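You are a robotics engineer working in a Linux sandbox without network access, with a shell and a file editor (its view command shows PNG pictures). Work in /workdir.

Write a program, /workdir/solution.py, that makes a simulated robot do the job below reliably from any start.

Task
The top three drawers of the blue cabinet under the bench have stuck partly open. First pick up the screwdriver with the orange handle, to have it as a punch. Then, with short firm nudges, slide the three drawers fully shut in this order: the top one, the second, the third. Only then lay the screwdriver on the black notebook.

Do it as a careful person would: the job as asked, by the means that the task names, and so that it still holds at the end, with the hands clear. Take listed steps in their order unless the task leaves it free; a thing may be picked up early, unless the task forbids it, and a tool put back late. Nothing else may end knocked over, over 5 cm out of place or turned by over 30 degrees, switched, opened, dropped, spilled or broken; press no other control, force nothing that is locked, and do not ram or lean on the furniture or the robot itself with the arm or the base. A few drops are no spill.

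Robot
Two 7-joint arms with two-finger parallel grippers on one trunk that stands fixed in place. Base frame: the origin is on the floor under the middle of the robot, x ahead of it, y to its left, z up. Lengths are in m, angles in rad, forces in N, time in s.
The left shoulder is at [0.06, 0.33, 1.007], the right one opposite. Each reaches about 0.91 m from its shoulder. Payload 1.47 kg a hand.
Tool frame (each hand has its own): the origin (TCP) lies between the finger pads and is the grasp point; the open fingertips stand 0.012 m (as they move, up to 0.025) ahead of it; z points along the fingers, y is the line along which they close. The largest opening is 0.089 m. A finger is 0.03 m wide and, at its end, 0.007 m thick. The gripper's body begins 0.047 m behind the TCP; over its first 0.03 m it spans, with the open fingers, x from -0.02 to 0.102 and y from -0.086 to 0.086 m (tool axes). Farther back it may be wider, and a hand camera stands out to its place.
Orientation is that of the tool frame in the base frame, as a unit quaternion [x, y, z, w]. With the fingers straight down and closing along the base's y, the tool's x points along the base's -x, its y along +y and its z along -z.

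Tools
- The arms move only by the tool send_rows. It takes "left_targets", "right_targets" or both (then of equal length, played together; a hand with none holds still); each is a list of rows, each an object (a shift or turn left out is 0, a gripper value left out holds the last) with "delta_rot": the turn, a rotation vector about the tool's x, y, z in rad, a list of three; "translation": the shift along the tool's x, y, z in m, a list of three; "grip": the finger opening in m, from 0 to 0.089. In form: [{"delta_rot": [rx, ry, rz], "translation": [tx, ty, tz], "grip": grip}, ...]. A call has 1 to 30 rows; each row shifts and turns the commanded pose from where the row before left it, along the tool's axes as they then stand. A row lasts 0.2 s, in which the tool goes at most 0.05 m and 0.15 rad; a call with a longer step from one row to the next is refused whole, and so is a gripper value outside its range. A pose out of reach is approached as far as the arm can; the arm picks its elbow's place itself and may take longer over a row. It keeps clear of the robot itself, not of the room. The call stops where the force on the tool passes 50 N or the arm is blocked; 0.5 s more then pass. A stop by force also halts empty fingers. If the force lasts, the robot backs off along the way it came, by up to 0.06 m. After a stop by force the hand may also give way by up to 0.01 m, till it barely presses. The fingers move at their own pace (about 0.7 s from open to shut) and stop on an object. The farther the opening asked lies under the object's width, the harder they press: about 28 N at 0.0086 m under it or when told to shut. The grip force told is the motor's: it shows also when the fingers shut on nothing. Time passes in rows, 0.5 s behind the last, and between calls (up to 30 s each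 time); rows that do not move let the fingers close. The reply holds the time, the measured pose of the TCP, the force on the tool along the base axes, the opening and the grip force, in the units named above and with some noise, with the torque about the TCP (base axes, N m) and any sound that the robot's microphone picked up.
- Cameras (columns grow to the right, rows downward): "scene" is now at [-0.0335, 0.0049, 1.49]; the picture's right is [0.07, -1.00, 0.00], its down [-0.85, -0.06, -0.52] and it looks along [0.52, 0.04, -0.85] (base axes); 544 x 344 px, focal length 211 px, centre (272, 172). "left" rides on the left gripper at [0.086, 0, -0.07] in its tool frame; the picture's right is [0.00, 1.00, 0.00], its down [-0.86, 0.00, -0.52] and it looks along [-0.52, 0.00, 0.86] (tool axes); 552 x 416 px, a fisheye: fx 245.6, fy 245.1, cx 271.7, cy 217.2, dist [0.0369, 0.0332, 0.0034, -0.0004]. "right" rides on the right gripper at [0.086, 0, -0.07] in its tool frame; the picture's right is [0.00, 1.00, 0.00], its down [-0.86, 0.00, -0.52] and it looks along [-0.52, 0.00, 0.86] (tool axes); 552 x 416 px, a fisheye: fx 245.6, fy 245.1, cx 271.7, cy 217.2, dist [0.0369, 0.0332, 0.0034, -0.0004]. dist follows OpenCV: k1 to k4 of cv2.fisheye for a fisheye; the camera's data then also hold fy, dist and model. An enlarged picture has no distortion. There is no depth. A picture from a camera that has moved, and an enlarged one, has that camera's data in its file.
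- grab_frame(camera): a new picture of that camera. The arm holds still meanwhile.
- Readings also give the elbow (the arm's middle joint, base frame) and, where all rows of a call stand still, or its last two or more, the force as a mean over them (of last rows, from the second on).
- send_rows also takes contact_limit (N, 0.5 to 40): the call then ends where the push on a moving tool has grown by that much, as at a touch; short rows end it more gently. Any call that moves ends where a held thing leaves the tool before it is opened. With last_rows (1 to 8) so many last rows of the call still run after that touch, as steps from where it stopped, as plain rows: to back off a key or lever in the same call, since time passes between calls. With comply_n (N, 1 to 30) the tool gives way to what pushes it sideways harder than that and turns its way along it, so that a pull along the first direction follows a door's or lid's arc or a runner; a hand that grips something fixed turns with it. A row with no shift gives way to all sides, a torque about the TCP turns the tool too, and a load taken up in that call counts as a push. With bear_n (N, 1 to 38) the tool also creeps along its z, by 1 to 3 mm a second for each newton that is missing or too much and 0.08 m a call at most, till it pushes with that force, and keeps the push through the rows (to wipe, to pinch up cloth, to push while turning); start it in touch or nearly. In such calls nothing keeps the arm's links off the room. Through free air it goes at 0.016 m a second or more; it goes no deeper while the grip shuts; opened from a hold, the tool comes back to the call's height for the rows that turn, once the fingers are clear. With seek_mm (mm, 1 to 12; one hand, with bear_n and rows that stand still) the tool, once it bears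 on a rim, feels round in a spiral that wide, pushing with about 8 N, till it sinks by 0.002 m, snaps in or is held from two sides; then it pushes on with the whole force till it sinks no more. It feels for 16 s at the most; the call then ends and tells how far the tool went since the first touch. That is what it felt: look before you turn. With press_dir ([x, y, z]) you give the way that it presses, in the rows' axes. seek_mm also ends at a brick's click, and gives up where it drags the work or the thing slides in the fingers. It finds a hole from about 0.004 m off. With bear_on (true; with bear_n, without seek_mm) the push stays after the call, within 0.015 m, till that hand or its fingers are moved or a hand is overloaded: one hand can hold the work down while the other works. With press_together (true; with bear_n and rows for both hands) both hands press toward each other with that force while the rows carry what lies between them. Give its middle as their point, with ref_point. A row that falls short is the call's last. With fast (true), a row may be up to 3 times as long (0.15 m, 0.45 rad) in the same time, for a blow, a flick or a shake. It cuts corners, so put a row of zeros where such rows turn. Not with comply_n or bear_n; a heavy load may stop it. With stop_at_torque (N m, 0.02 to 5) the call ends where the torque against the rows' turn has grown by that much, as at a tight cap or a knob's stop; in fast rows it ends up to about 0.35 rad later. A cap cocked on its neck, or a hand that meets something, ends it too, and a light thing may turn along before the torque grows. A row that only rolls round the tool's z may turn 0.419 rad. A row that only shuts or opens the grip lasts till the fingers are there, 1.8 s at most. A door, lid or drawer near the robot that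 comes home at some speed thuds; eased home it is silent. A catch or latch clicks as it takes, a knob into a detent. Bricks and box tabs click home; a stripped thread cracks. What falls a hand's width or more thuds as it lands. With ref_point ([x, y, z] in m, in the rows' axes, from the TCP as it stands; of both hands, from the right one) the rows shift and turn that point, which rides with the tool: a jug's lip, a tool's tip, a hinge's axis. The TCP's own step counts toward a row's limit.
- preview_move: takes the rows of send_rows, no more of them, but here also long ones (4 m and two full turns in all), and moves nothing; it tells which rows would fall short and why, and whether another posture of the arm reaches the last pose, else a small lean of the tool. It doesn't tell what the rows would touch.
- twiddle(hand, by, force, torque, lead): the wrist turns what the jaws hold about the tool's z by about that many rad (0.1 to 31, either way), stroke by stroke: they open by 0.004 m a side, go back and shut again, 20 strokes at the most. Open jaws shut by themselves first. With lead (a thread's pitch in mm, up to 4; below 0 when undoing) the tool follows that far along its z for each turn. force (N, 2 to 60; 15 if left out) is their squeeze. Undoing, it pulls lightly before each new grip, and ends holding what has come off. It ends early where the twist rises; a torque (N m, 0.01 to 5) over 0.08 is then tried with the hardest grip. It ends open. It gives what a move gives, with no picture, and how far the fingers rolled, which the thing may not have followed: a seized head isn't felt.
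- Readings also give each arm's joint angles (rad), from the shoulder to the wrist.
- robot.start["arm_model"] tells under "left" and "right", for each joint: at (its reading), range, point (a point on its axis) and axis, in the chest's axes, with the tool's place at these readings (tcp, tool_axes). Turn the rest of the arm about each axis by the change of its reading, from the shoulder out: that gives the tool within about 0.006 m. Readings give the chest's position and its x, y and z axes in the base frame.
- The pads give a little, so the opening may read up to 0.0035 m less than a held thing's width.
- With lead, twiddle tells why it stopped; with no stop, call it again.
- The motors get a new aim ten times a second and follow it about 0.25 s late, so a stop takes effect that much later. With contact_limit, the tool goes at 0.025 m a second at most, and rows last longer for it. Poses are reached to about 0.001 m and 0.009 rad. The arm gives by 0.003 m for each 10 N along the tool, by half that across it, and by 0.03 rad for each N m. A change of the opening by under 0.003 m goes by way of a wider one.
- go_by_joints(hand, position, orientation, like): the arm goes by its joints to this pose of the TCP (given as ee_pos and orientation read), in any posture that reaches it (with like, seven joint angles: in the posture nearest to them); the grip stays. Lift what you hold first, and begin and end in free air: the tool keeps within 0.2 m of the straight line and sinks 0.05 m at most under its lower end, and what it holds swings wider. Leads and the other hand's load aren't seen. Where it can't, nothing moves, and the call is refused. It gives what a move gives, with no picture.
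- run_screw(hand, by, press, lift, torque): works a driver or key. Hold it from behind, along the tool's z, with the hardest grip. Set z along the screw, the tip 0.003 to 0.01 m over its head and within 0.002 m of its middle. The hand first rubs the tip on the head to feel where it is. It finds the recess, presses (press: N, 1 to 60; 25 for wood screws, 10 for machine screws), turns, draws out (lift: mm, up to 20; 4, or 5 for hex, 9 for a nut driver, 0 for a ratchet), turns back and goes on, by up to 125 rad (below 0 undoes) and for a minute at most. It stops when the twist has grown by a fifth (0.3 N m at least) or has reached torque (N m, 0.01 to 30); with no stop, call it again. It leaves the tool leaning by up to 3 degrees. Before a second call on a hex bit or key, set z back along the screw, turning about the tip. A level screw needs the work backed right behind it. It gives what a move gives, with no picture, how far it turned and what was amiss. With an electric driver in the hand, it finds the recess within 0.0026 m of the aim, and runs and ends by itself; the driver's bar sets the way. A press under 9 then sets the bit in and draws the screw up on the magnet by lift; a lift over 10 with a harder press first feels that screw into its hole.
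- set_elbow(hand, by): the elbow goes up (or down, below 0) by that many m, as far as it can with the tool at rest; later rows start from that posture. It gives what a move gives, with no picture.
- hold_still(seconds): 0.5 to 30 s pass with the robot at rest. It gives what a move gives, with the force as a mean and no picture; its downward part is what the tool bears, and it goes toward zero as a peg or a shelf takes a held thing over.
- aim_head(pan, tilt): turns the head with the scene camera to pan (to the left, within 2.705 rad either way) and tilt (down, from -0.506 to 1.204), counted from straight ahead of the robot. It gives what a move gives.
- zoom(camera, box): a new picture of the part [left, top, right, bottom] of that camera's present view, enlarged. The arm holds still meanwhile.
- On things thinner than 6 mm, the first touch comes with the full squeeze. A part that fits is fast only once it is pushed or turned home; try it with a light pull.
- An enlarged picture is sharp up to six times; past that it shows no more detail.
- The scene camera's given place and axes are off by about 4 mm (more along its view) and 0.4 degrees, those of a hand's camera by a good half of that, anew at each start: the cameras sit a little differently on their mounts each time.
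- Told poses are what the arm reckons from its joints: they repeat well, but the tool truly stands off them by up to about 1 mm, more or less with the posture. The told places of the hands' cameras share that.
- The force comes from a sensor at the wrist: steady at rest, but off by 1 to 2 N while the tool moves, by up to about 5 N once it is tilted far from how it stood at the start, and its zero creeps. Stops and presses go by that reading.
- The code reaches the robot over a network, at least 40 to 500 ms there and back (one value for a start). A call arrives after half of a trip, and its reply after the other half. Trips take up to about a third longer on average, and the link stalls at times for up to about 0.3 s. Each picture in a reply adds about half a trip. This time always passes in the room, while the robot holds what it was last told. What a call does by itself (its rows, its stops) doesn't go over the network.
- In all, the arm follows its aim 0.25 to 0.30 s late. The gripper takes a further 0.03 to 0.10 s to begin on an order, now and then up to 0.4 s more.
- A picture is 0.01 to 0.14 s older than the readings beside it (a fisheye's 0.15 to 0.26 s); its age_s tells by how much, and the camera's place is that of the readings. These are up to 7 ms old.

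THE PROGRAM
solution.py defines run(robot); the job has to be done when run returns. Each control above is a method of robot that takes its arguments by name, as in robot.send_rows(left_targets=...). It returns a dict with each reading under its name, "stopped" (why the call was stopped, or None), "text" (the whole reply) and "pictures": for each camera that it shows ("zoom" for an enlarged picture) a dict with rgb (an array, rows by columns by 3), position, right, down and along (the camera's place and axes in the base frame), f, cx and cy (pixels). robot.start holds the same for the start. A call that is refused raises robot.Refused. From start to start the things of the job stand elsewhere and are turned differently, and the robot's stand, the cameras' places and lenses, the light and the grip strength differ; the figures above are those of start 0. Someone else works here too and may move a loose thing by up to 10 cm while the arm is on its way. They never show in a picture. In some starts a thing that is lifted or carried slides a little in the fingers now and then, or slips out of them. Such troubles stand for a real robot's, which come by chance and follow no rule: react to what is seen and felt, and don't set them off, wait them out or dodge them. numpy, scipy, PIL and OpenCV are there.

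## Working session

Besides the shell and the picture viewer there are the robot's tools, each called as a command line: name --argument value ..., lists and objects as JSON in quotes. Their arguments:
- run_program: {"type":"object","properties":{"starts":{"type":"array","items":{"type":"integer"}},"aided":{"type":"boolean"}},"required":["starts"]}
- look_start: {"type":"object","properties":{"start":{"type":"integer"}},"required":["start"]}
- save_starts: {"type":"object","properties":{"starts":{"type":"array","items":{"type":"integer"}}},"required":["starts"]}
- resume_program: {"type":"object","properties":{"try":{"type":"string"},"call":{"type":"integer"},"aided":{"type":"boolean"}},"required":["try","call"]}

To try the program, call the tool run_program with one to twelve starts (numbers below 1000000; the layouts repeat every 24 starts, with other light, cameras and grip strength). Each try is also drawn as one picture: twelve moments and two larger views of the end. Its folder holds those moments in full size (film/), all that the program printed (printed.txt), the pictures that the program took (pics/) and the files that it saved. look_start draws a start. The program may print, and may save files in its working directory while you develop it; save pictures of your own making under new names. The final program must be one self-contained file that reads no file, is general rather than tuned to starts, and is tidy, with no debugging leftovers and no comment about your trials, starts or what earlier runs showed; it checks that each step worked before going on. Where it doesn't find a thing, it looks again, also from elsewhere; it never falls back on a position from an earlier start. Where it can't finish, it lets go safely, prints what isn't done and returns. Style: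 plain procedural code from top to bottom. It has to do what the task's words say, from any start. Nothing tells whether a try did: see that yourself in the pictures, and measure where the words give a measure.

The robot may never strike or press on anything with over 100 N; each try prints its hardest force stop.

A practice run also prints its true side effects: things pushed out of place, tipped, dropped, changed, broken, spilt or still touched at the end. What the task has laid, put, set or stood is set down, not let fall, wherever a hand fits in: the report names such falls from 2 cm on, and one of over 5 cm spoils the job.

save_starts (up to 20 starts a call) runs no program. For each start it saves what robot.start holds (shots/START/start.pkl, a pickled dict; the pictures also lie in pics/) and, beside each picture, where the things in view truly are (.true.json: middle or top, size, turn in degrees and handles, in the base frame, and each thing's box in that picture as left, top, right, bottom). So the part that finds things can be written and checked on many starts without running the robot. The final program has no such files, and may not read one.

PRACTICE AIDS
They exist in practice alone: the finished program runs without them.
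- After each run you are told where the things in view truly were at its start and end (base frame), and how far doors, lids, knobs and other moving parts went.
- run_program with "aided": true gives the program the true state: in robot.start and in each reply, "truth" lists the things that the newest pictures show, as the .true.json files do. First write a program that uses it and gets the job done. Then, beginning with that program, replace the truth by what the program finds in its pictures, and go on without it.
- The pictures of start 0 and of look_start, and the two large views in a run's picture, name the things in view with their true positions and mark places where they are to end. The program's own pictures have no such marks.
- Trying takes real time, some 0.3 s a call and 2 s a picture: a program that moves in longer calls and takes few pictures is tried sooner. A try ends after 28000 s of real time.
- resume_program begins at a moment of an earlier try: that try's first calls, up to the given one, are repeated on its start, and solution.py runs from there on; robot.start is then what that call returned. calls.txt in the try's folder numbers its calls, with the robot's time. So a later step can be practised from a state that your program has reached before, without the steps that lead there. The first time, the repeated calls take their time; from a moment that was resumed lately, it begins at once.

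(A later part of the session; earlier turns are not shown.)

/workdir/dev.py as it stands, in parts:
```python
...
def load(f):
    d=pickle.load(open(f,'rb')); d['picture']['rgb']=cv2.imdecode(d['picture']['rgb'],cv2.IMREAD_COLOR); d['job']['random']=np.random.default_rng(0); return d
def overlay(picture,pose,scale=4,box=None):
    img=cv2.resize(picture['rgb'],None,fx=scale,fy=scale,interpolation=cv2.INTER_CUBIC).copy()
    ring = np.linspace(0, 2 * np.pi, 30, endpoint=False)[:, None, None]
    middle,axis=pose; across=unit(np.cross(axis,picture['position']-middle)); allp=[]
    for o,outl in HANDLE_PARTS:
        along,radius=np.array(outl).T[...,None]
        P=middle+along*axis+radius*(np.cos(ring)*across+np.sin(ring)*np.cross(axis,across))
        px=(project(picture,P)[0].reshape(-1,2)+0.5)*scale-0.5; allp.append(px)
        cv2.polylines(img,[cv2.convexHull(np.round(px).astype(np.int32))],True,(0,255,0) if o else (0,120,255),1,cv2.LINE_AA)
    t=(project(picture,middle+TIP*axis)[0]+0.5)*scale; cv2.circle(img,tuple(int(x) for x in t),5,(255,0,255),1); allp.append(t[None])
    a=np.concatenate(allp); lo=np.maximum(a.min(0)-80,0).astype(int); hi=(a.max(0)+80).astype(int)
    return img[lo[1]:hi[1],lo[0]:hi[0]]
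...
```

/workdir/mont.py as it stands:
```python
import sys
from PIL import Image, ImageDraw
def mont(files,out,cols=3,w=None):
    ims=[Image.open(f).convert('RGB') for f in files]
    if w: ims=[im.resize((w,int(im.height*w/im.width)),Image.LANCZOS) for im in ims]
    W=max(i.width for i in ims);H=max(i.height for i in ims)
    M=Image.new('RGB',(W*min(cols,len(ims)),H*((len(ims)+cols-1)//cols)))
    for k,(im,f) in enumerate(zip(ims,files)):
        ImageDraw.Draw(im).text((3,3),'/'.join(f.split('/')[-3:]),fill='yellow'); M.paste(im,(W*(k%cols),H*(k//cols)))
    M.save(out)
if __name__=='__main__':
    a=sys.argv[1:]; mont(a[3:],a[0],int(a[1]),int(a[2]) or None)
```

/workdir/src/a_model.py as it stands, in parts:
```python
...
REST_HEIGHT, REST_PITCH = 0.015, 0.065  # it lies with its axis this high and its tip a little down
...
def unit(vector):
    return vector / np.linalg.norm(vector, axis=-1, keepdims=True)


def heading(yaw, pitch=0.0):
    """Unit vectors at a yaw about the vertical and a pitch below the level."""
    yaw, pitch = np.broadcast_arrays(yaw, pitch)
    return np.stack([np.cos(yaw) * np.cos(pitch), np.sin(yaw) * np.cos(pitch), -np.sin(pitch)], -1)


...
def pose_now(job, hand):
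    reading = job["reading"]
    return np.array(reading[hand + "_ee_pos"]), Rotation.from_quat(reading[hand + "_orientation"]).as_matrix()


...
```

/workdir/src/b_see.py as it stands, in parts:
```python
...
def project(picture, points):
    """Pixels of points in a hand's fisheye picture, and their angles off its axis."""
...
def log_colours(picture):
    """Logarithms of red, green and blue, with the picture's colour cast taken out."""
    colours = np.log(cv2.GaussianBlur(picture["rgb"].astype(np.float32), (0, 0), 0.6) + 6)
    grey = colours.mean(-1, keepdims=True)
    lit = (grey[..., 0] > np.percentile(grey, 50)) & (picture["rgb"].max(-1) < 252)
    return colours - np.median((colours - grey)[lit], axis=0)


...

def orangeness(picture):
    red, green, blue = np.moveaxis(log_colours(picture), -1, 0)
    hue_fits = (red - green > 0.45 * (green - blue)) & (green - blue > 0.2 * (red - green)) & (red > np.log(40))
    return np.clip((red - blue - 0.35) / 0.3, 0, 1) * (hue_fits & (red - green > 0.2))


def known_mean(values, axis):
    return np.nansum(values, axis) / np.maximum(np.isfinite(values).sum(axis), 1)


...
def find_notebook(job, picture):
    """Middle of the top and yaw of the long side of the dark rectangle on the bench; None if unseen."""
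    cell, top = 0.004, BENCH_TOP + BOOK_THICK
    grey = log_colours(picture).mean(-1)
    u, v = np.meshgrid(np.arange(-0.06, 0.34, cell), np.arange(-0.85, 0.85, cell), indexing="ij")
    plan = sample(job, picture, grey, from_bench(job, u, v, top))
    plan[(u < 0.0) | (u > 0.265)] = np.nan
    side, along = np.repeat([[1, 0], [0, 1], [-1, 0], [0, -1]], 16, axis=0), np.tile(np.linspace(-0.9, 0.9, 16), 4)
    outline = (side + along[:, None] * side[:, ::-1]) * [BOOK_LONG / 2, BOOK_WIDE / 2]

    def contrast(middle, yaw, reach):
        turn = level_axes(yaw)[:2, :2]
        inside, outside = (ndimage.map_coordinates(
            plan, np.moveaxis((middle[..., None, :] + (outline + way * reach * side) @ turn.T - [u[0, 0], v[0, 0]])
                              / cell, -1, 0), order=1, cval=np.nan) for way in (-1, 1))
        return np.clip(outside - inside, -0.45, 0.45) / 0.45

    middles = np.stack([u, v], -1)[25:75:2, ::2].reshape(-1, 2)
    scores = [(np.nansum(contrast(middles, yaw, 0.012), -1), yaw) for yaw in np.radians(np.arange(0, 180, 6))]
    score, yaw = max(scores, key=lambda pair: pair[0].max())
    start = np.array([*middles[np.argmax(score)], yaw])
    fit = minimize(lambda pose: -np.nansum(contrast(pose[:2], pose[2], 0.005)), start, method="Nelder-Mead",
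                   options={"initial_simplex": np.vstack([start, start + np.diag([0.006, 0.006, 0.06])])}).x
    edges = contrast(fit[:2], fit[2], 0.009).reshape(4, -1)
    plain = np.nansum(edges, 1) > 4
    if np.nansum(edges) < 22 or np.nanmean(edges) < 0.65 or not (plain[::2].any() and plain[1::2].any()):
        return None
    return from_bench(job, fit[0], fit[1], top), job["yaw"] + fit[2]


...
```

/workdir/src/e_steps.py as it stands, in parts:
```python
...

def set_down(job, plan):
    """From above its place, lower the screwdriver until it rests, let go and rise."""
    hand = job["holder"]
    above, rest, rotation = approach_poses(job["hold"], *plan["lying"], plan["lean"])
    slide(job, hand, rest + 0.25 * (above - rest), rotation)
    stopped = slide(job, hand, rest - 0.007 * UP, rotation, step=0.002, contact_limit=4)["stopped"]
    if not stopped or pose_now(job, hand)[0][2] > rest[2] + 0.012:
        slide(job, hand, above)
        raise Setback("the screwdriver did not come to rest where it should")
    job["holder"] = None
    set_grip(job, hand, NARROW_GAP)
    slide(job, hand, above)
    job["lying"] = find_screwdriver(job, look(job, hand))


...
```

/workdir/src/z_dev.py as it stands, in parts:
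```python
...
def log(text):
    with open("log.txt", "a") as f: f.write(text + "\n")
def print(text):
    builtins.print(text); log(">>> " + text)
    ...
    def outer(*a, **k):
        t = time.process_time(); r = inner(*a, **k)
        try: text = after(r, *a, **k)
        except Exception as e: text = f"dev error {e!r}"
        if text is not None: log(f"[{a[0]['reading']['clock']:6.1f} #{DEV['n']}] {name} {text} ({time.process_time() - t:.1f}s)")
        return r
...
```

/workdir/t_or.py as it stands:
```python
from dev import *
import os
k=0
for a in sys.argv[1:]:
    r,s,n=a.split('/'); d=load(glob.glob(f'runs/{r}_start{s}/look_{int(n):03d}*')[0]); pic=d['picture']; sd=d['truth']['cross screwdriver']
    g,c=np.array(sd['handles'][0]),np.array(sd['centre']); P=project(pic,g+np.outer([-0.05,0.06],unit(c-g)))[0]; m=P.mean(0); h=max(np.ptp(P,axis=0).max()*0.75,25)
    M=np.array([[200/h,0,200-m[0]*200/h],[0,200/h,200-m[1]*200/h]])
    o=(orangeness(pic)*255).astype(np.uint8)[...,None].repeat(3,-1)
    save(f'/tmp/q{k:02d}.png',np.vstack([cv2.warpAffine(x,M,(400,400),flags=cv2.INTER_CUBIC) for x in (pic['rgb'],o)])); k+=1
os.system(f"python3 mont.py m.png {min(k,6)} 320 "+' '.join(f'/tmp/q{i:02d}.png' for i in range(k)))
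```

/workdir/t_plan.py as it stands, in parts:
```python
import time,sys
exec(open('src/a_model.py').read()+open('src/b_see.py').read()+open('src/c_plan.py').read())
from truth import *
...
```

View /workdir/m.png

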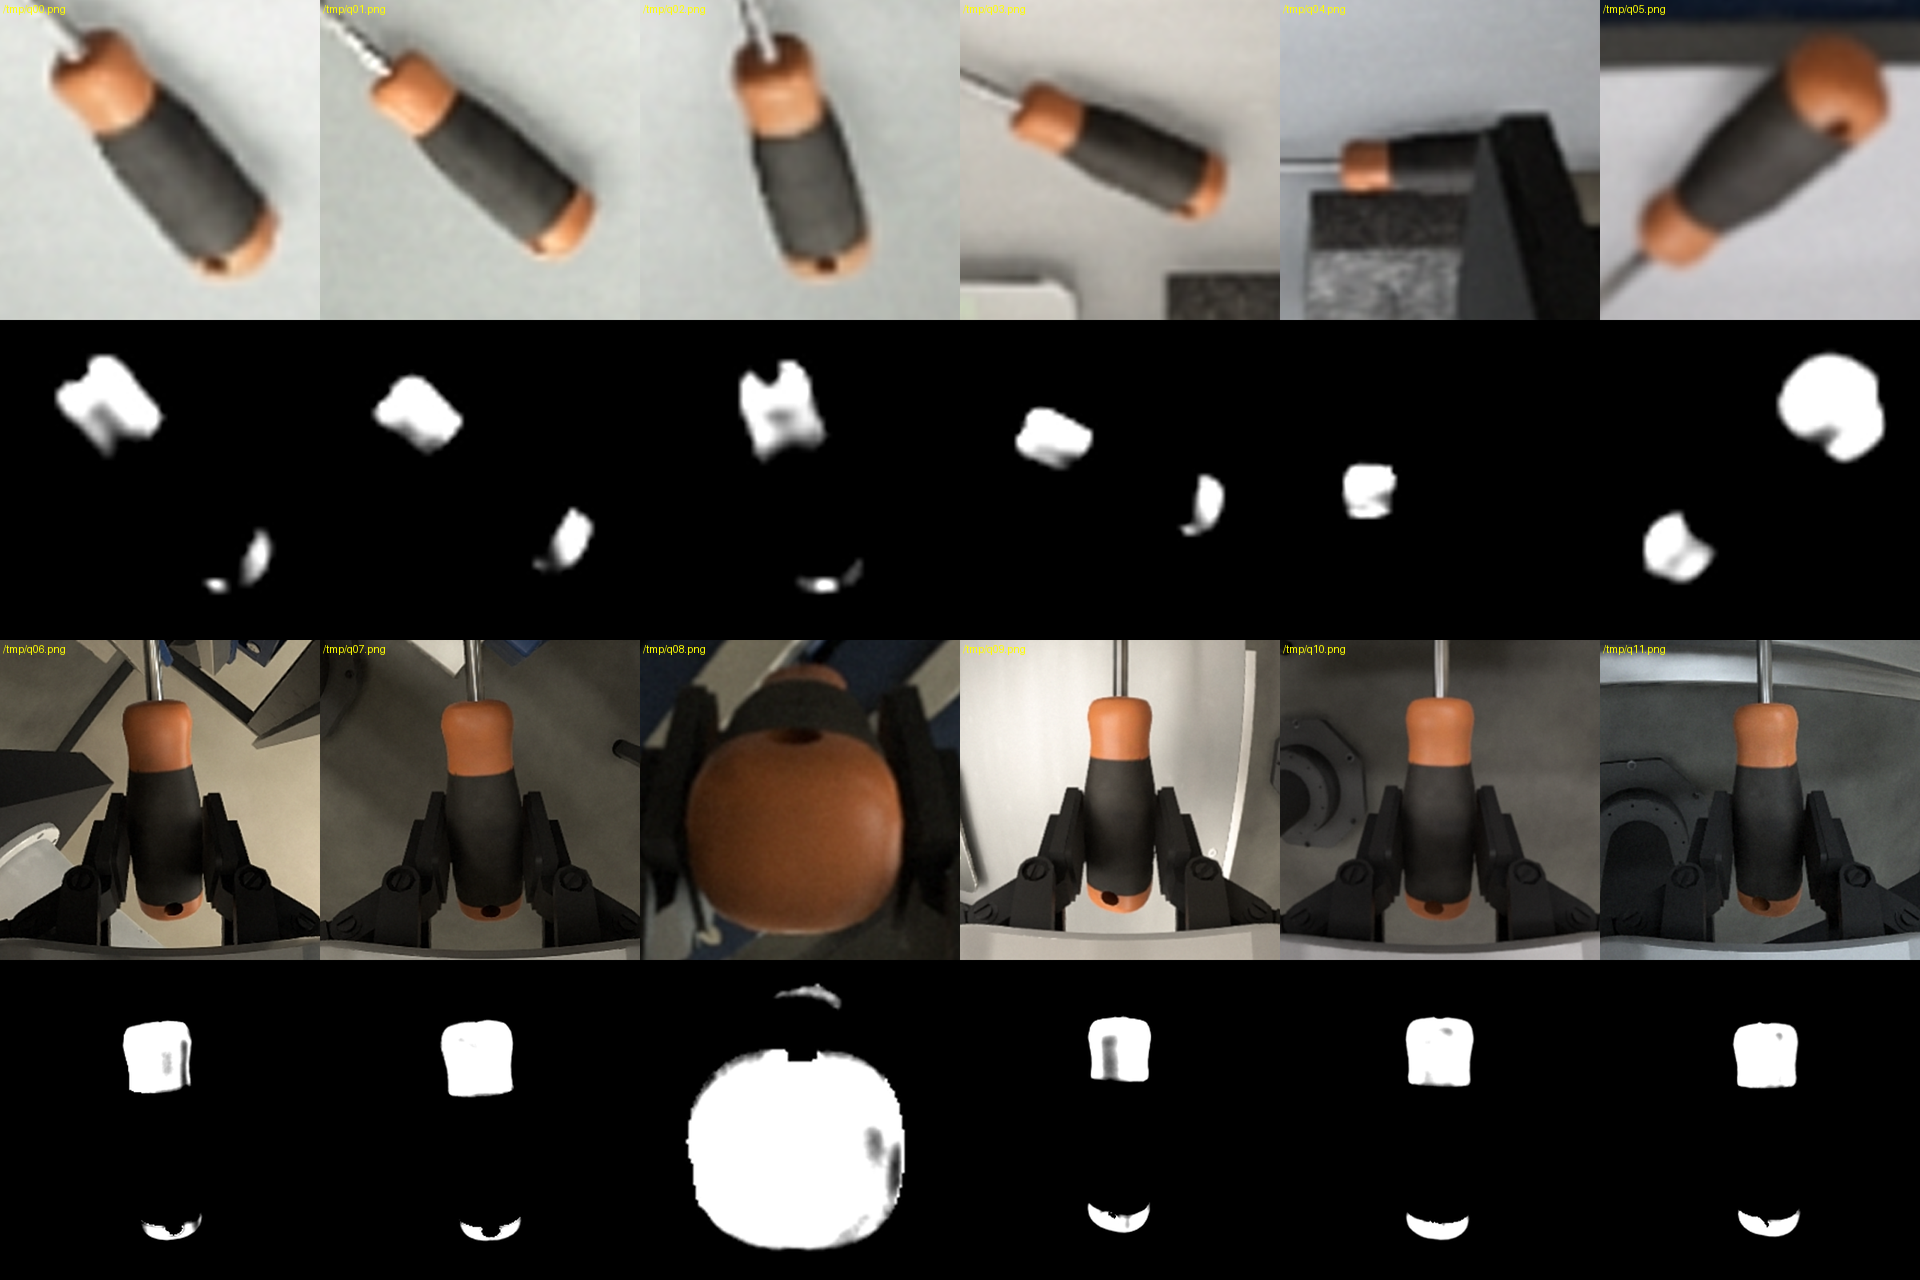

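```bash
cd /workdir && python3 - <<'E'
s=open('src/b_see.py').read()
a=s.index('def orangeness'); b=s.index('def known_mean')
s=s[:a]+'''def orangeness(picture):
    red, green, blue = np.moveaxis(log_colours(picture), -1, 0)
    hue_fits = (red - green > 0.45 * (green - blue)) & (green - blue > 0.2 * (red - green)) & (red > np.log(35))
    pale = np.clip((red - np.log(110)) / 0.5, 0, 1)
    return np.clip((red - blue) / (0.5 - 0.25 * pale) * 2 - 1.5, 0, 1) * hue_fits


'''+s[b:]
open('src/b_see.py','w').write(s)
E
python3 t_or.py 012/19/1 012/19/2 012/19/3 012/3/1 011/11/39 012/0/1 012/7/11 012/7/22 012/14/16 012/3/12 012/0/6 012/2/12; python3 t_prof.py 012/3/20 >/dev/null; cp m.png m2.png; python3 t_or.py 012/19/1 012/19/2 012/19/3 012/3/1 011/11/39 012/0/1 012/7/11 012/7/22 012/14/16 012/3/12 012/0/6 012/2/12; python3 t_data.py '011*,012*' hold
```

```text
011/11/004_see_hold 1 pitch 19 err -1.2 [ 0.9  0.1 -2.6] tip along 0.0 across -6.0
011/11/005_see_hold 1 pitch 19 err -0.0 [ 0.8 -0.7 -1.9] tip along 0.1 across -2.1
011/11/006_see_hold 1 pitch 18 err 0.4 [ 0.7 -0.2 -1.7] tip along 0.1 across -0.9
011/11/007_see_hold 1 pitch 17 err 1.2 [ 0.7 -0.5 -2.2] tip along -0.0 across 0.9
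011/11/008_see_hold 1 pitch 18 err 0.6 [ 0.3 -0.3 -1.7] tip along -0.3 across 0.1
011/11/009_see_hold 1 pitch 17 err 0.5 [ 0.8  0.  -2.1] tip along 0.2 across -0.7
011/11/010_see_hold 1 pitch 16 err 0.6 [ 0.5  0.2 -1.7] tip along 0.0 across -0.1
011/11/011_see_hold 1 pitch 14 err 2.1 [-0.3 -0.7 -2.2] tip along -0.9 across 3.6
011/11/012_see_hold 1 pitch 14 err 0.6 [-0.3 -0.8 -1.2] tip along -0.6 across 0.7
011/11/016_see_hold 1 pitch 27 err 0.2 [ 0.9  0.4 -1.4] tip along 0.1 across -1.0
011/11/017_see_hold 1 pitch 26 err 1.2 [-0.4  0.1 -1.4] tip along -1.0 across 2.2
011/11/018_see_hold 1 pitch 25 err 1.4 [ 0.8  0.1 -2.4] tip along -0.3 across 1.3
011/11/019_see_hold 1 pitch 26 err -0.2 [ 0.6  0.5 -2.2] tip along -0.4 across -2.8
011/11/020_see_hold 1 pitch 25 err -0.3 [ 0.9  0.1 -1.9] tip along -0.0 across -2.9
011/11/021_see_hold 1 pitch 25 err 0.0 [-0.1  0.3 -1.7] tip along -0.8 across -1.6
011/11/022_see_hold 1 pitch 24 err 0.9 [ 0.1  0.4 -2.2] tip along -0.8 across 0.5
011/11/024_see_hold 1 pitch 38 err 0.0 [ 0.1  0.1 -2.1] tip along -1.2 across -1.7
011/11/025_see_hold 1 pitch 37 err -0.1 [ 0.7  0.  -2.5] tip along -1.0 across -2.8
011/11/026_see_hold 1 pitch 38 err -0.0 [ 0.4  0.4 -1.1] tip along -0.3 across -1.2
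011/11/027_see_hold 1 pitch 35 err 0.8 [-0.  -0.1 -1.9] tip along -1.2 across 0.6
011/11/029_see_hold 1 pitch 39 err -0.7 [ 0.5 -0.2 -3.1] tip along -1.5 across -4.5
011/11/030_see_hold 1 pitch 39 err -0.1 [ 0.7  0.4 -2.1] tip along -0.8 across -2.2
011/11/031_see_hold 1 pitch 37 err 0.2 [ 0.8 -0.1 -2.8] tip along -1.1 across -2.2
011/11/033_see_hold 1 pitch 48 err 0.8 [ 1.5 -0.3 -3.8] tip along -1.8 across -1.6
011/11/034_see_hold 1 pitch 50 err -1.2 [ 0.1 -0.1 -2.4] tip along -1.8 across -5.0
011/11/037_see_hold 1 pitch 51 err -3.4 [-0.   0.4 -3.5] tip along -3.0 across -11.5
012/0/004_see_hold 1 pitch 19 err 0.1 [ 1.7 -1.3 -2.1] tip along 1.0 across -2.4
012/0/005_see_hold 1 pitch 18 err 1.4 [ 1.6 -0.6 -2.2] tip along 0.8 across 1.4
012/0/006_see_hold 1 pitch 18 err 0.3 [ 2.3 -0.2 -1. ] tip along 1.9 across -0.9
012/0/007_see_hold 1 pitch 19 err -0.5 [ 3.  -0.9 -0.8] tip along 2.6 across -3.2
012/0/008_see_hold 1 pitch 17 err 0.6 [ 2.5 -1.3 -1.1] tip along 2.1 across -0.1
012/0/009_see_hold 1 pitch 17 err 0.2 [ 3.  -0.5 -0.6] tip along 2.7 across -0.9
012/0/010_see_hold 1 pitch 17 err 0.2 [ 2.1 -0.4 -0.2] tip along 2.0 across -0.2
012/0/011_see_hold 1 pitch 17 err -0.2 [ 2.5 -1.6  0. ] tip along 2.4 across -1.1
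012/0/012_see_hold 1 pitch 16 err 0.7 [ 2.1 -0.5 -0. ] tip along 2.0 across 1.4
012/0/013_see_hold 1 pitch 16 err -0.1 [ 2.1 -0.6  0.1] tip along 2.1 across -0.9
012/0/014_see_hold 1 pitch 15 err 1.2 [ 2.  -0.6 -0.1] tip along 1.8 across 2.8
012/0/015_see_hold 1 pitch 14 err 1.5 [ 2.5 -0.2 -0.7] tip along 2.1 across 2.9
012/0/016_see_hold 1 pitch 15 err 0.2 [ 2.1 -0.7  0.1] tip along 2.1 across 0.1
012/0/017_see_hold 1 pitch 14 err 0.7 [ 1.9 -1.   0. ] tip along 1.9 across 1.3
012/0/020_see_hold 1 pitch 13 err -0.2 [ 2.2 -0.8 -0.9] tip along 1.9 across -1.9
012/14/004_see_hold 1 pitch 44 err 3.3 [ 2.2  0.1 -1.4] tip along 0.4 across 6.7
012/14/005_see_hold 1 pitch 43 err 3.1 [ 1.9  0.1 -1. ] tip along 0.5 across 6.4
012/14/006_see_hold 1 pitch 44 err -0.9 [ 1.3  0.3 -1.4] tip along -0.0 across -4.4
012/14/007_see_hold 1 pitch 42 err -0.5 [ 1.4  0.3 -1.8] tip along -0.2 across -3.7
012/14/008_see_hold 1 pitch 42 err -0.4 [ 1.8 -0.3 -1. ] tip along 0.7 across -2.9
012/14/009_see_hold 1 pitch 42 err -0.9 [ 1.9 -0.  -1. ] tip along 0.7 across -4.5
012/14/010_see_hold 1 pitch 44 err -0.6 [ 1.3 -0.4 -1.1] tip along 0.2 across -3.3
012/14/011_see_hold 1 pitch 51 err -3.1 [ 0.8  0.1 -0.4] tip along -0.0 across -9.4
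012/14/012_see_hold 1 pitch 60 err -3.1 [ 0.2  0.6 -0. ] tip along -0.1 across -8.7
012/14/013_see_hold 1 pitch 62 err -0.8 [ 1.5 -0.1 -0.4] tip along 0.3 across -3.7
012/14/014_see_hold 1 pitch 90 err 0.9 [ 3.  -0.2 -2.7] tip along -2.7 across -0.5
012/14/015_see_hold -1 pitch 78 err -8.3 [ 4.2 -0.7 -3.1] tip along -5.6 across -19.3
012/14/016_see_hold None [-3.595  0.313 21.935] 72.0
012/14/017_see_hold None [-3.663  0.255 21.707] 72.0
012/14/019_see_hold None [-4.326 -0.634 21.754] 67.0
012/14/020_see_hold None [-4.021 -0.109 21.12 ] 66.0
012/14/022_see_hold None [-4.63  -0.175 21.996] 67.0
012/14/023_see_hold None [-4.63  -0.175 21.996] 67.0
012/14/025_see_hold None [-4.71  -1.41  22.179] 66.0
012/14/026_see_hold None [-5.318 -0.653 21.477] 67.0
012/14/028_see_hold None [-4.815 -0.372 21.786] 67.0
012/14/029_see_hold None [-4.715  0.002 21.881] 67.0
012/14/031_see_hold None [-4.713 -0.423 21.793] 67.0
012/14/032_see_hold None [-4.82  -0.566 21.993] 67.0
012/14/034_see_hold None [-5.452 -0.707 21.844] 67.0
012/14/035_see_hold None [-5.553 -0.651 22.146] 67.0
012/14/037_see_hold None [-5.499 -0.31  21.088] 67.0
012/14/038_see_hold None [-4.97   0.151 21.255] 67.0
012/14/040_see_hold None [-5.004 -0.245 22.36 ] 66.0
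012/14/041_see_hold None [-5.575 -0.234 21.02 ] 67.0
012/2/008_see_hold 1 pitch 19 err -1.2 [-0.1  0.8  0.4] tip along -0.0 across -2.7
012/2/009_see_hold 1 pitch 18 err -0.6 [0.6 0.6 0.6] tip along 0.8 across -1.2
012/2/010_see_hold 1 pitch 19 err -0.2 [-0.4 -0.2  0.9] tip along -0.1 across 0.5
012/2/011_see_hold 1 pitch 18 err -0.7 [-0.6  0.1  1.2] tip along -0.2 across -0.5
012/2/012_see_hold 1 pitch 18 err -0.2 [-0.8  0.4  1.6] tip along -0.3 across 1.3
012/2/013_see_hold 1 pitch 20 err 0.3 [-0.2  0.3  1.9] tip along 0.4 across 2.6
012/2/014_see_hold 1 pitch 20 err 0.5 [-0.5 -0.2  1.6] tip along 0.1 across 3.1
012/2/015_see_hold 1 pitch 21 err 1.2 [-0.8 -0.3  1.9] tip along -0.1 across 5.2
012/2/016_see_hold 1 pitch 20 err 1.1 [-0.5  0.4  1.9] tip along 0.2 across 5.0
012/2/017_see_hold 1 pitch 32 err 0.8 [ 0.1 -0.3  0.3] tip along 0.2 across 2.4
012/2/018_see_hold 1 pitch 32 err 0.7 [ 0.   0.  -0.5] tip along -0.3 across 1.5
012/2/019_see_hold 1 pitch 32 err 0.3 [ 1.   0.3 -0.5] tip along 0.6 across -0.1
012/2/020_see_hold 1 pitch 31 err 1.6 [ 0.9 -0.1 -0.4] tip along 0.5 across 3.7
012/2/021_see_hold 1 pitch 29 err 4.4 [-0.1  0.6  0.7] tip along -0.2 across 12.9
012/2/022_see_hold 1 pitch 28 err 4.1 [0.4 0.2 0.5] tip along 0.2 across 11.5
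012/2/025_see_hold 1 pitch 35 err -0.1 [ 0.4 -1.2  1. ] tip along 0.9 across 0.2
012/3/005_see_hold -1 pitch -36 err 1.8 [-0.4  0.1  3.6] tip along -1.9 across 8.1
012/3/006_see_hold -1 pitch -38 err 2.8 [0.5 0.2 3.2] tip along -2.6 across 10.0
012/3/007_see_hold -1 pitch -37 err 1.8 [0.8 0.2 4.4] tip along -3.4 across 8.1
012/3/011_see_hold 1 pitch 19 err 0.8 [1.5 0.  3.6] tip along 2.6 across 4.9
012/3/012_see_hold 1 pitch 18 err 1.5 [ 1.2 -0.4  3.6] tip along 2.2 across 7.3
012/3/013_see_hold 1 pitch 16 err 0.6 [-0.  -0.4  2.6] tip along 0.7 across 4.3
012/3/014_see_hold 1 pitch 8 err 0.7 [0.1 0.4 3.1] tip along 0.6 across 5.0
012/3/015_see_hold 1 pitch 3 err 1.5 [-0.2 -0.5  3.1] tip along -0.0 across 7.4
012/3/016_see_hold 1 pitch -4 err 0.8 [0.4 0.1 3.5] tip along 0.2 across 5.8
012/3/017_see_hold None [-0.126  0.138 14.636] -17.0
012/3/018_see_hold None [-0.862  0.585 13.858] -16.0
012/7/007_see_hold 1 pitch 19 err 0.0 [-1.  -0.1 -0.1] tip along -1.0 across 0.3
012/7/008_see_hold 1 pitch 19 err 0.4 [-0.7  0.4  0.2] tip along -0.6 across 1.6
012/7/009_see_hold 1 pitch 19 err 2.0 [0.6 0.  0.6] tip along 0.6 across 5.8
012/7/010_see_hold 1 pitch 17 err 1.3 [0.5 0.6 0.9] tip along 0.7 across 4.3
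012/7/011_see_hold None [ 0.818 -0.766 13.37 ] 14.0
012/7/012_see_hold None [ 1.417 -0.189 13.446] 14.0
012/7/014_see_hold 1 pitch 15 err 1.8 [ 0.2 -0.3  0.6] tip along 0.2 across 5.5
012/7/015_see_hold 1 pitch 14 err 1.4 [-0.3  0.2  1.3] tip along 0.0 across 5.3
012/7/016_see_hold 1 pitch 14 err 2.0 [-0.2  0.3  1.4] tip along 0.1 across 6.9
012/7/018_see_hold 1 pitch 14 err 0.9 [-0.1 -0.1  1.4] tip along 0.2 across 4.0
012/7/019_see_hold 1 pitch 14 err 0.1 [-0.3 -0.1  1.9] tip along 0.1 across 2.1
012/7/020_see_hold 1 pitch 12 err 0.9 [-0.4 -0.2  1.1] tip along -0.2 across 3.6
012/7/021_see_hold 1 pitch 13 err 1.0 [-0.5 -0.7  1.5] tip along -0.2 across 4.3
012/7/022_see_hold None [-0.047 -0.476 13.521] 12.0
012/7/023_see_hold None [ 0.076 -0.63  13.556] 12.0
012/7/025_see_hold 1 pitch 11 err 1.3 [-0.4 -0.3  1.4] tip along -0.2 across 5.1
012/7/026_see_hold None [-0.464  0.029 12.878] 12.0
012/7/027_see_hold None [-0.29   0.164 12.916] 12.0
012/7/029_see_hold 1 pitch 11 err 1.1 [-0.5  0.4  2. ] tip along -0.1 across 5.3
012/7/030_see_hold 1 pitch 13 err 0.2 [-0.6  0.4  2.4] tip along -0.1 across 3.1
012/7/032_see_hold 1 pitch 12 err 1.0 [-1.2 -0.1  1.6] tip along -0.9 across 4.6
012/7/033_see_hold None [-0.017 -0.431 13.488] 11.0
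012/7/034_see_hold None [-0.041 -0.533 13.6  ] 10.0
012/7/036_see_hold None [-0.913 -0.869 13.589] 12.0
012/7/037_see_hold None [-0.058 -0.267 13.144] 11.0
012/7/039_see_hold 1 pitch 11 err 2.6 [-1.1 -0.1  2.3] tip along -0.8 across 9.5
012/7/040_see_hold 1 pitch 12 err 1.7 [-1.5  0.4  2.4] tip along -1.1 across 7.2
```

View /workdir/m.png

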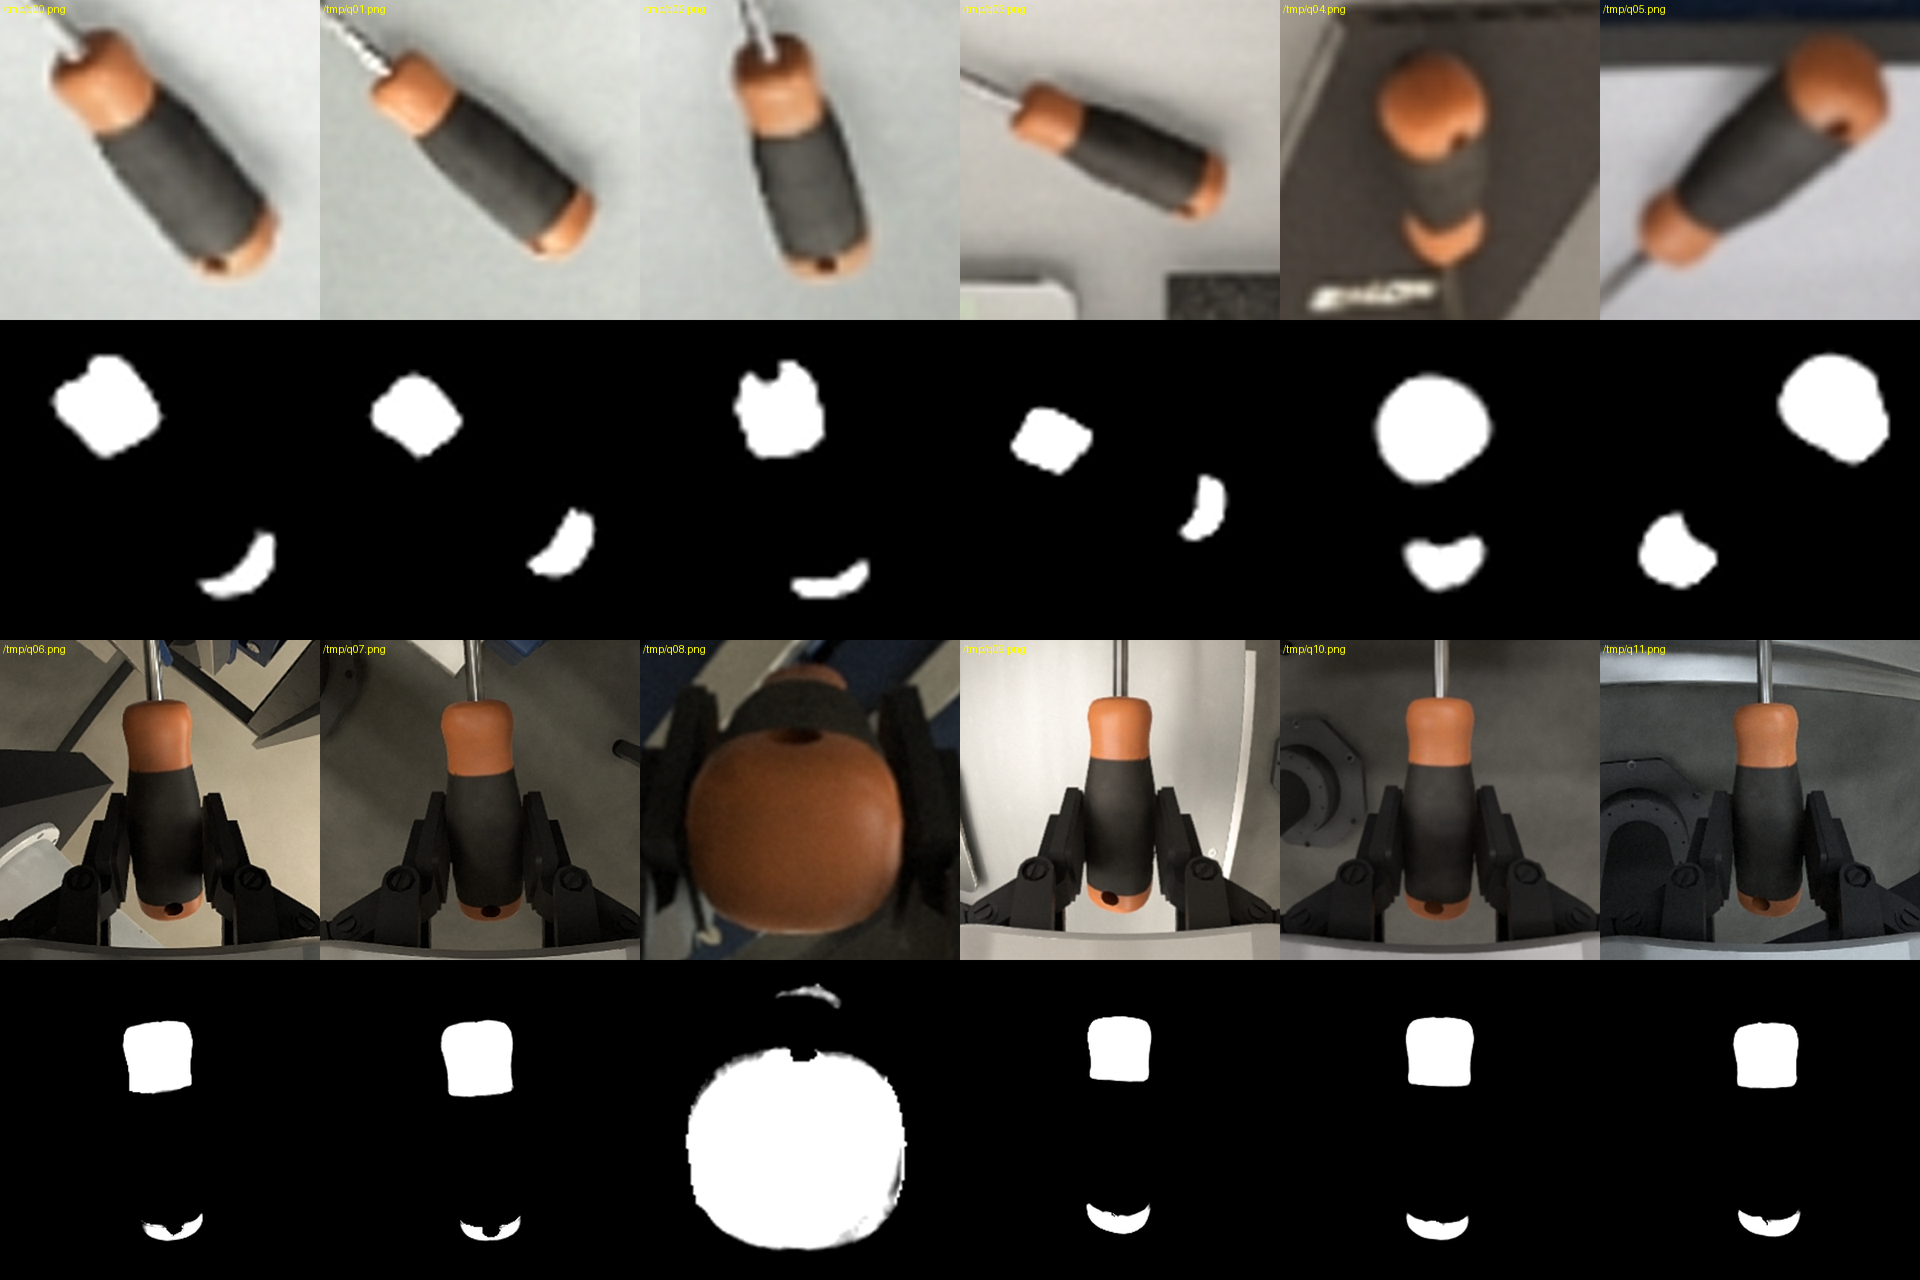

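```bash
cd /workdir && cat > t_shape.py <<'E'
from dev import *
import random
from scipy.optimize import least_squares
data=[]
for f in sorted(glob.glob('runs/01[12]*/look*')):
    d=load(f); sd=d['truth'].get('cross screwdriver')
    if not sd or d['who'] not in('see_hold','pick_up','set_down'): continue
    g,c=np.array(sd['handles'][0]),np.array(sd['centre']); a=unit(c-g); pic=d['picture']
    p,R=pose_now(d['job'],d['hand'])
    if d['who']=='see_hold':
        al=a@R; way=np.sign(d['job']['hold'][1][0]); pt=np.arctan2(al[2],way*al[0])+REST_PITCH
        if not (-0.7<pt<0.95) or (way>0 and pt<0.1) or '14/look_01' in f or '14/look_02' in f or '14/look_03' in f or '14/look_04' in f: continue
        ax=R@unit(np.array([way*np.cos(pt),al[1],np.sin(pt)]))
    else: ax=heading(np.radians(sd['yaw']),REST_PITCH)
    data.append((f,pic,g,ax,R,d['who'],d['hand']))
random.seed(1); random.shuffle(data); data=[x for x in data if x[5]!='see_hold']+[x for x in data if x[5]=='see_hold'][:36]
runs=sorted({(x[0].split('/')[1],x[6]) for x in data}); print(len(data),runs)
pre=[]
for f,pic,g,ax,R,who,h in data:
    o=orangeness(pic).astype(np.float32); P=project(pic,g+np.outer([-0.05,0.06],ax))[0]
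    r=0.022*245/np.linalg.norm(g-pic['position'])*1.4; lo=P.min(0)-r; size=np.ptp(P,axis=0)+2*r; scale=260/size.max()
    gain=cv2.warpAffine(2*o-1,np.column_stack([scale*np.eye(2),-scale*lo]),tuple(int(n) for n in size*scale)); pre.append((lo,scale,gain,(gain>0).sum()))
ring=np.linspace(0,2*np.pi,20,endpoint=False)[:,None,None]
def shape(v):
    v=v*1e-3
    b=np.array([[v[0],v[1]],[v[0]+0.0015,v[2]],[v[0]+0.005,v[3]],[v[0]+0.009,v[4]],[v[5],v[6]]])
    m=np.array([b[-1],[-0.012,v[7]],[0.004,v[8]],[0.018,v[9]],[v[10],v[11]]])
    c=np.array([m[-1],[0.046,v[12]],[v[13]-0.005,v[14]],[v[13]-0.0015,v[15]],[v[13],v[16]]])
    return np.array([b,m,c])
def mis(i,S,off,dp=0,dy=0):
    f,pic,g,ax,R,who,h=data[i]; lo,scale,gain,n=pre[i]
    along,radius=S.reshape(-1,2).T[...,None]; g=g+R@off; ax=unit(ax+dy*R[:,1]+dp*np.cross(ax,R[:,1]))
    across=unit(np.cross(ax,pic['position']-g))
    px=project(pic,g+along*ax+radius*(np.cos(ring)*across+np.sin(ring)*np.cross(ax,across)))[0].swapaxes(0,1).reshape(3,-1,2)
    canvas=np.zeros(gain.shape,np.uint8)
    for part in np.argsort(-np.abs(along.reshape(3,-1).mean(1)-(pic['position']-g)@ax)):
        cv2.fillConvexPoly(canvas,cv2.convexHull(np.round((px[part]-lo)*scale*16).astype(np.int32)),int(part!=1),shift=4)
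    return -cv2.mean(gain,canvas)[0]*cv2.countNonZero(canvas)/n
v=np.array([-45,7,11.8,15,16,-30,16.2,16.5,16.4,14.8,32,12.6,13.4,56,13.2,11,6.])
offs=np.zeros((len(data),4))
def nm(fn,x,step,n): return minimize(fn,x,method='Nelder-Mead',options={'initial_simplex':np.vstack([x,x+np.diag(step)]),'maxfev':n}).x
for it in range(7):
    S=shape(v)
    for i in range(len(data)):
        offs[i]=nm(lambda x:mis(i,S,x[:3]*1e-3,0,x[3]*0.01),offs[i],np.ones(4)*(1.5 if it==0 else 0.5),120)
    offs[:,:3]-=offs[:,:3].mean(0)*[1,0,1]
    tot=lambda v:(lambda S:np.mean([mis(i,S,offs[i,:3]*1e-3,0,offs[i,3]*0.01) for i in range(len(data))]))(shape(v))
    cur=tot(v)
    for step in (0.8,0.4,0.2):
        for k in range(len(v)):
            for sg in (1,-1):
                while True:
                    w=v.copy(); w[k]+=sg*step; t=tot(w)
                    if t<cur-1e-5: v,cur=w,t
                    else: break
    print(it,round(cur,4),v.round(1),offs.std(0),flush=True)
print(shape(v).round(4).tolist())
E
time python3 t_shape.py
```

```text
58 [('011_start11', 'right'), ('012_start0', 'right'), ('012_start14', 'right'), ('012_start2', 'left'), ('012_start2', 'right'), ('012_start3', 'right'), ('012_start7', 'right')]
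0 -0.9018 [-45.    9.   11.8  15.4  15.8 -28.8  16.4  16.5  16.4  14.8  32.2  11.8  12.8  56.8  13.   11.    5.2] [1.087 1.518 1.98  0.969]
1 -0.9089 [-45.    9.   11.6  15.4  15.8 -28.6  16.4  16.1  16.4  14.8  32.2  11.8  12.8  56.8  13.   11.2   5.2] [1.105 1.535 2.187 1.002]
2 -0.9094 [-45.    9.   11.6  15.4  15.  -28.4  16.4  16.1  16.4  14.8  32.2  11.8  12.8  56.8  13.   11.2   5.8] [1.096 1.52  2.198 1.032]
3 -0.9109 [-45.    9.   11.4  15.4  15.  -28.4  16.4  16.1  16.4  14.8  32.2  11.8  12.8  56.8  13.   11.2   5.8] [1.118 1.531 2.226 1.015]
4 -0.9114 [-45.    8.8  11.4  15.4  15.  -28.4  16.4  16.1  16.4  14.8  32.2  11.8  12.8  56.8  13.   11.2   5.8] [1.104 1.531 2.214 1.031]
5 -0.9117 [-45.    8.8  11.4  15.4  15.  -28.4  16.4  16.1  16.4  14.8  32.2  11.8  12.8  56.8  13.   11.2   5.8] [1.104 1.536 2.213 1.034]
6 -0.9118 [-45.    8.8  11.4  15.4  15.  -28.4  16.4  16.1  16.4  14.8  32.2  11.8  12.8  56.8  13.   11.2   5.8] [1.123 1.541 2.219 1.044]
[[[-0.045, 0.0088], [-0.0435, 0.0114], [-0.04, 0.0154], [-0.036, 0.015], [-0.0284, 0.0164]], [[-0.0284, 0.0164], [-0.012, 0.0161], [0.004, 0.0164], [0.018, 0.0148], [0.0322, 0.0118]], [[0.0322, 0.0118], [0.046, 0.0128], [0.0518, 0.013], [0.0553, 0.0112], [0.0568, 0.0058]]]
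real	0m24.266s
user	0m24.241s
sys	0m0.108s
```

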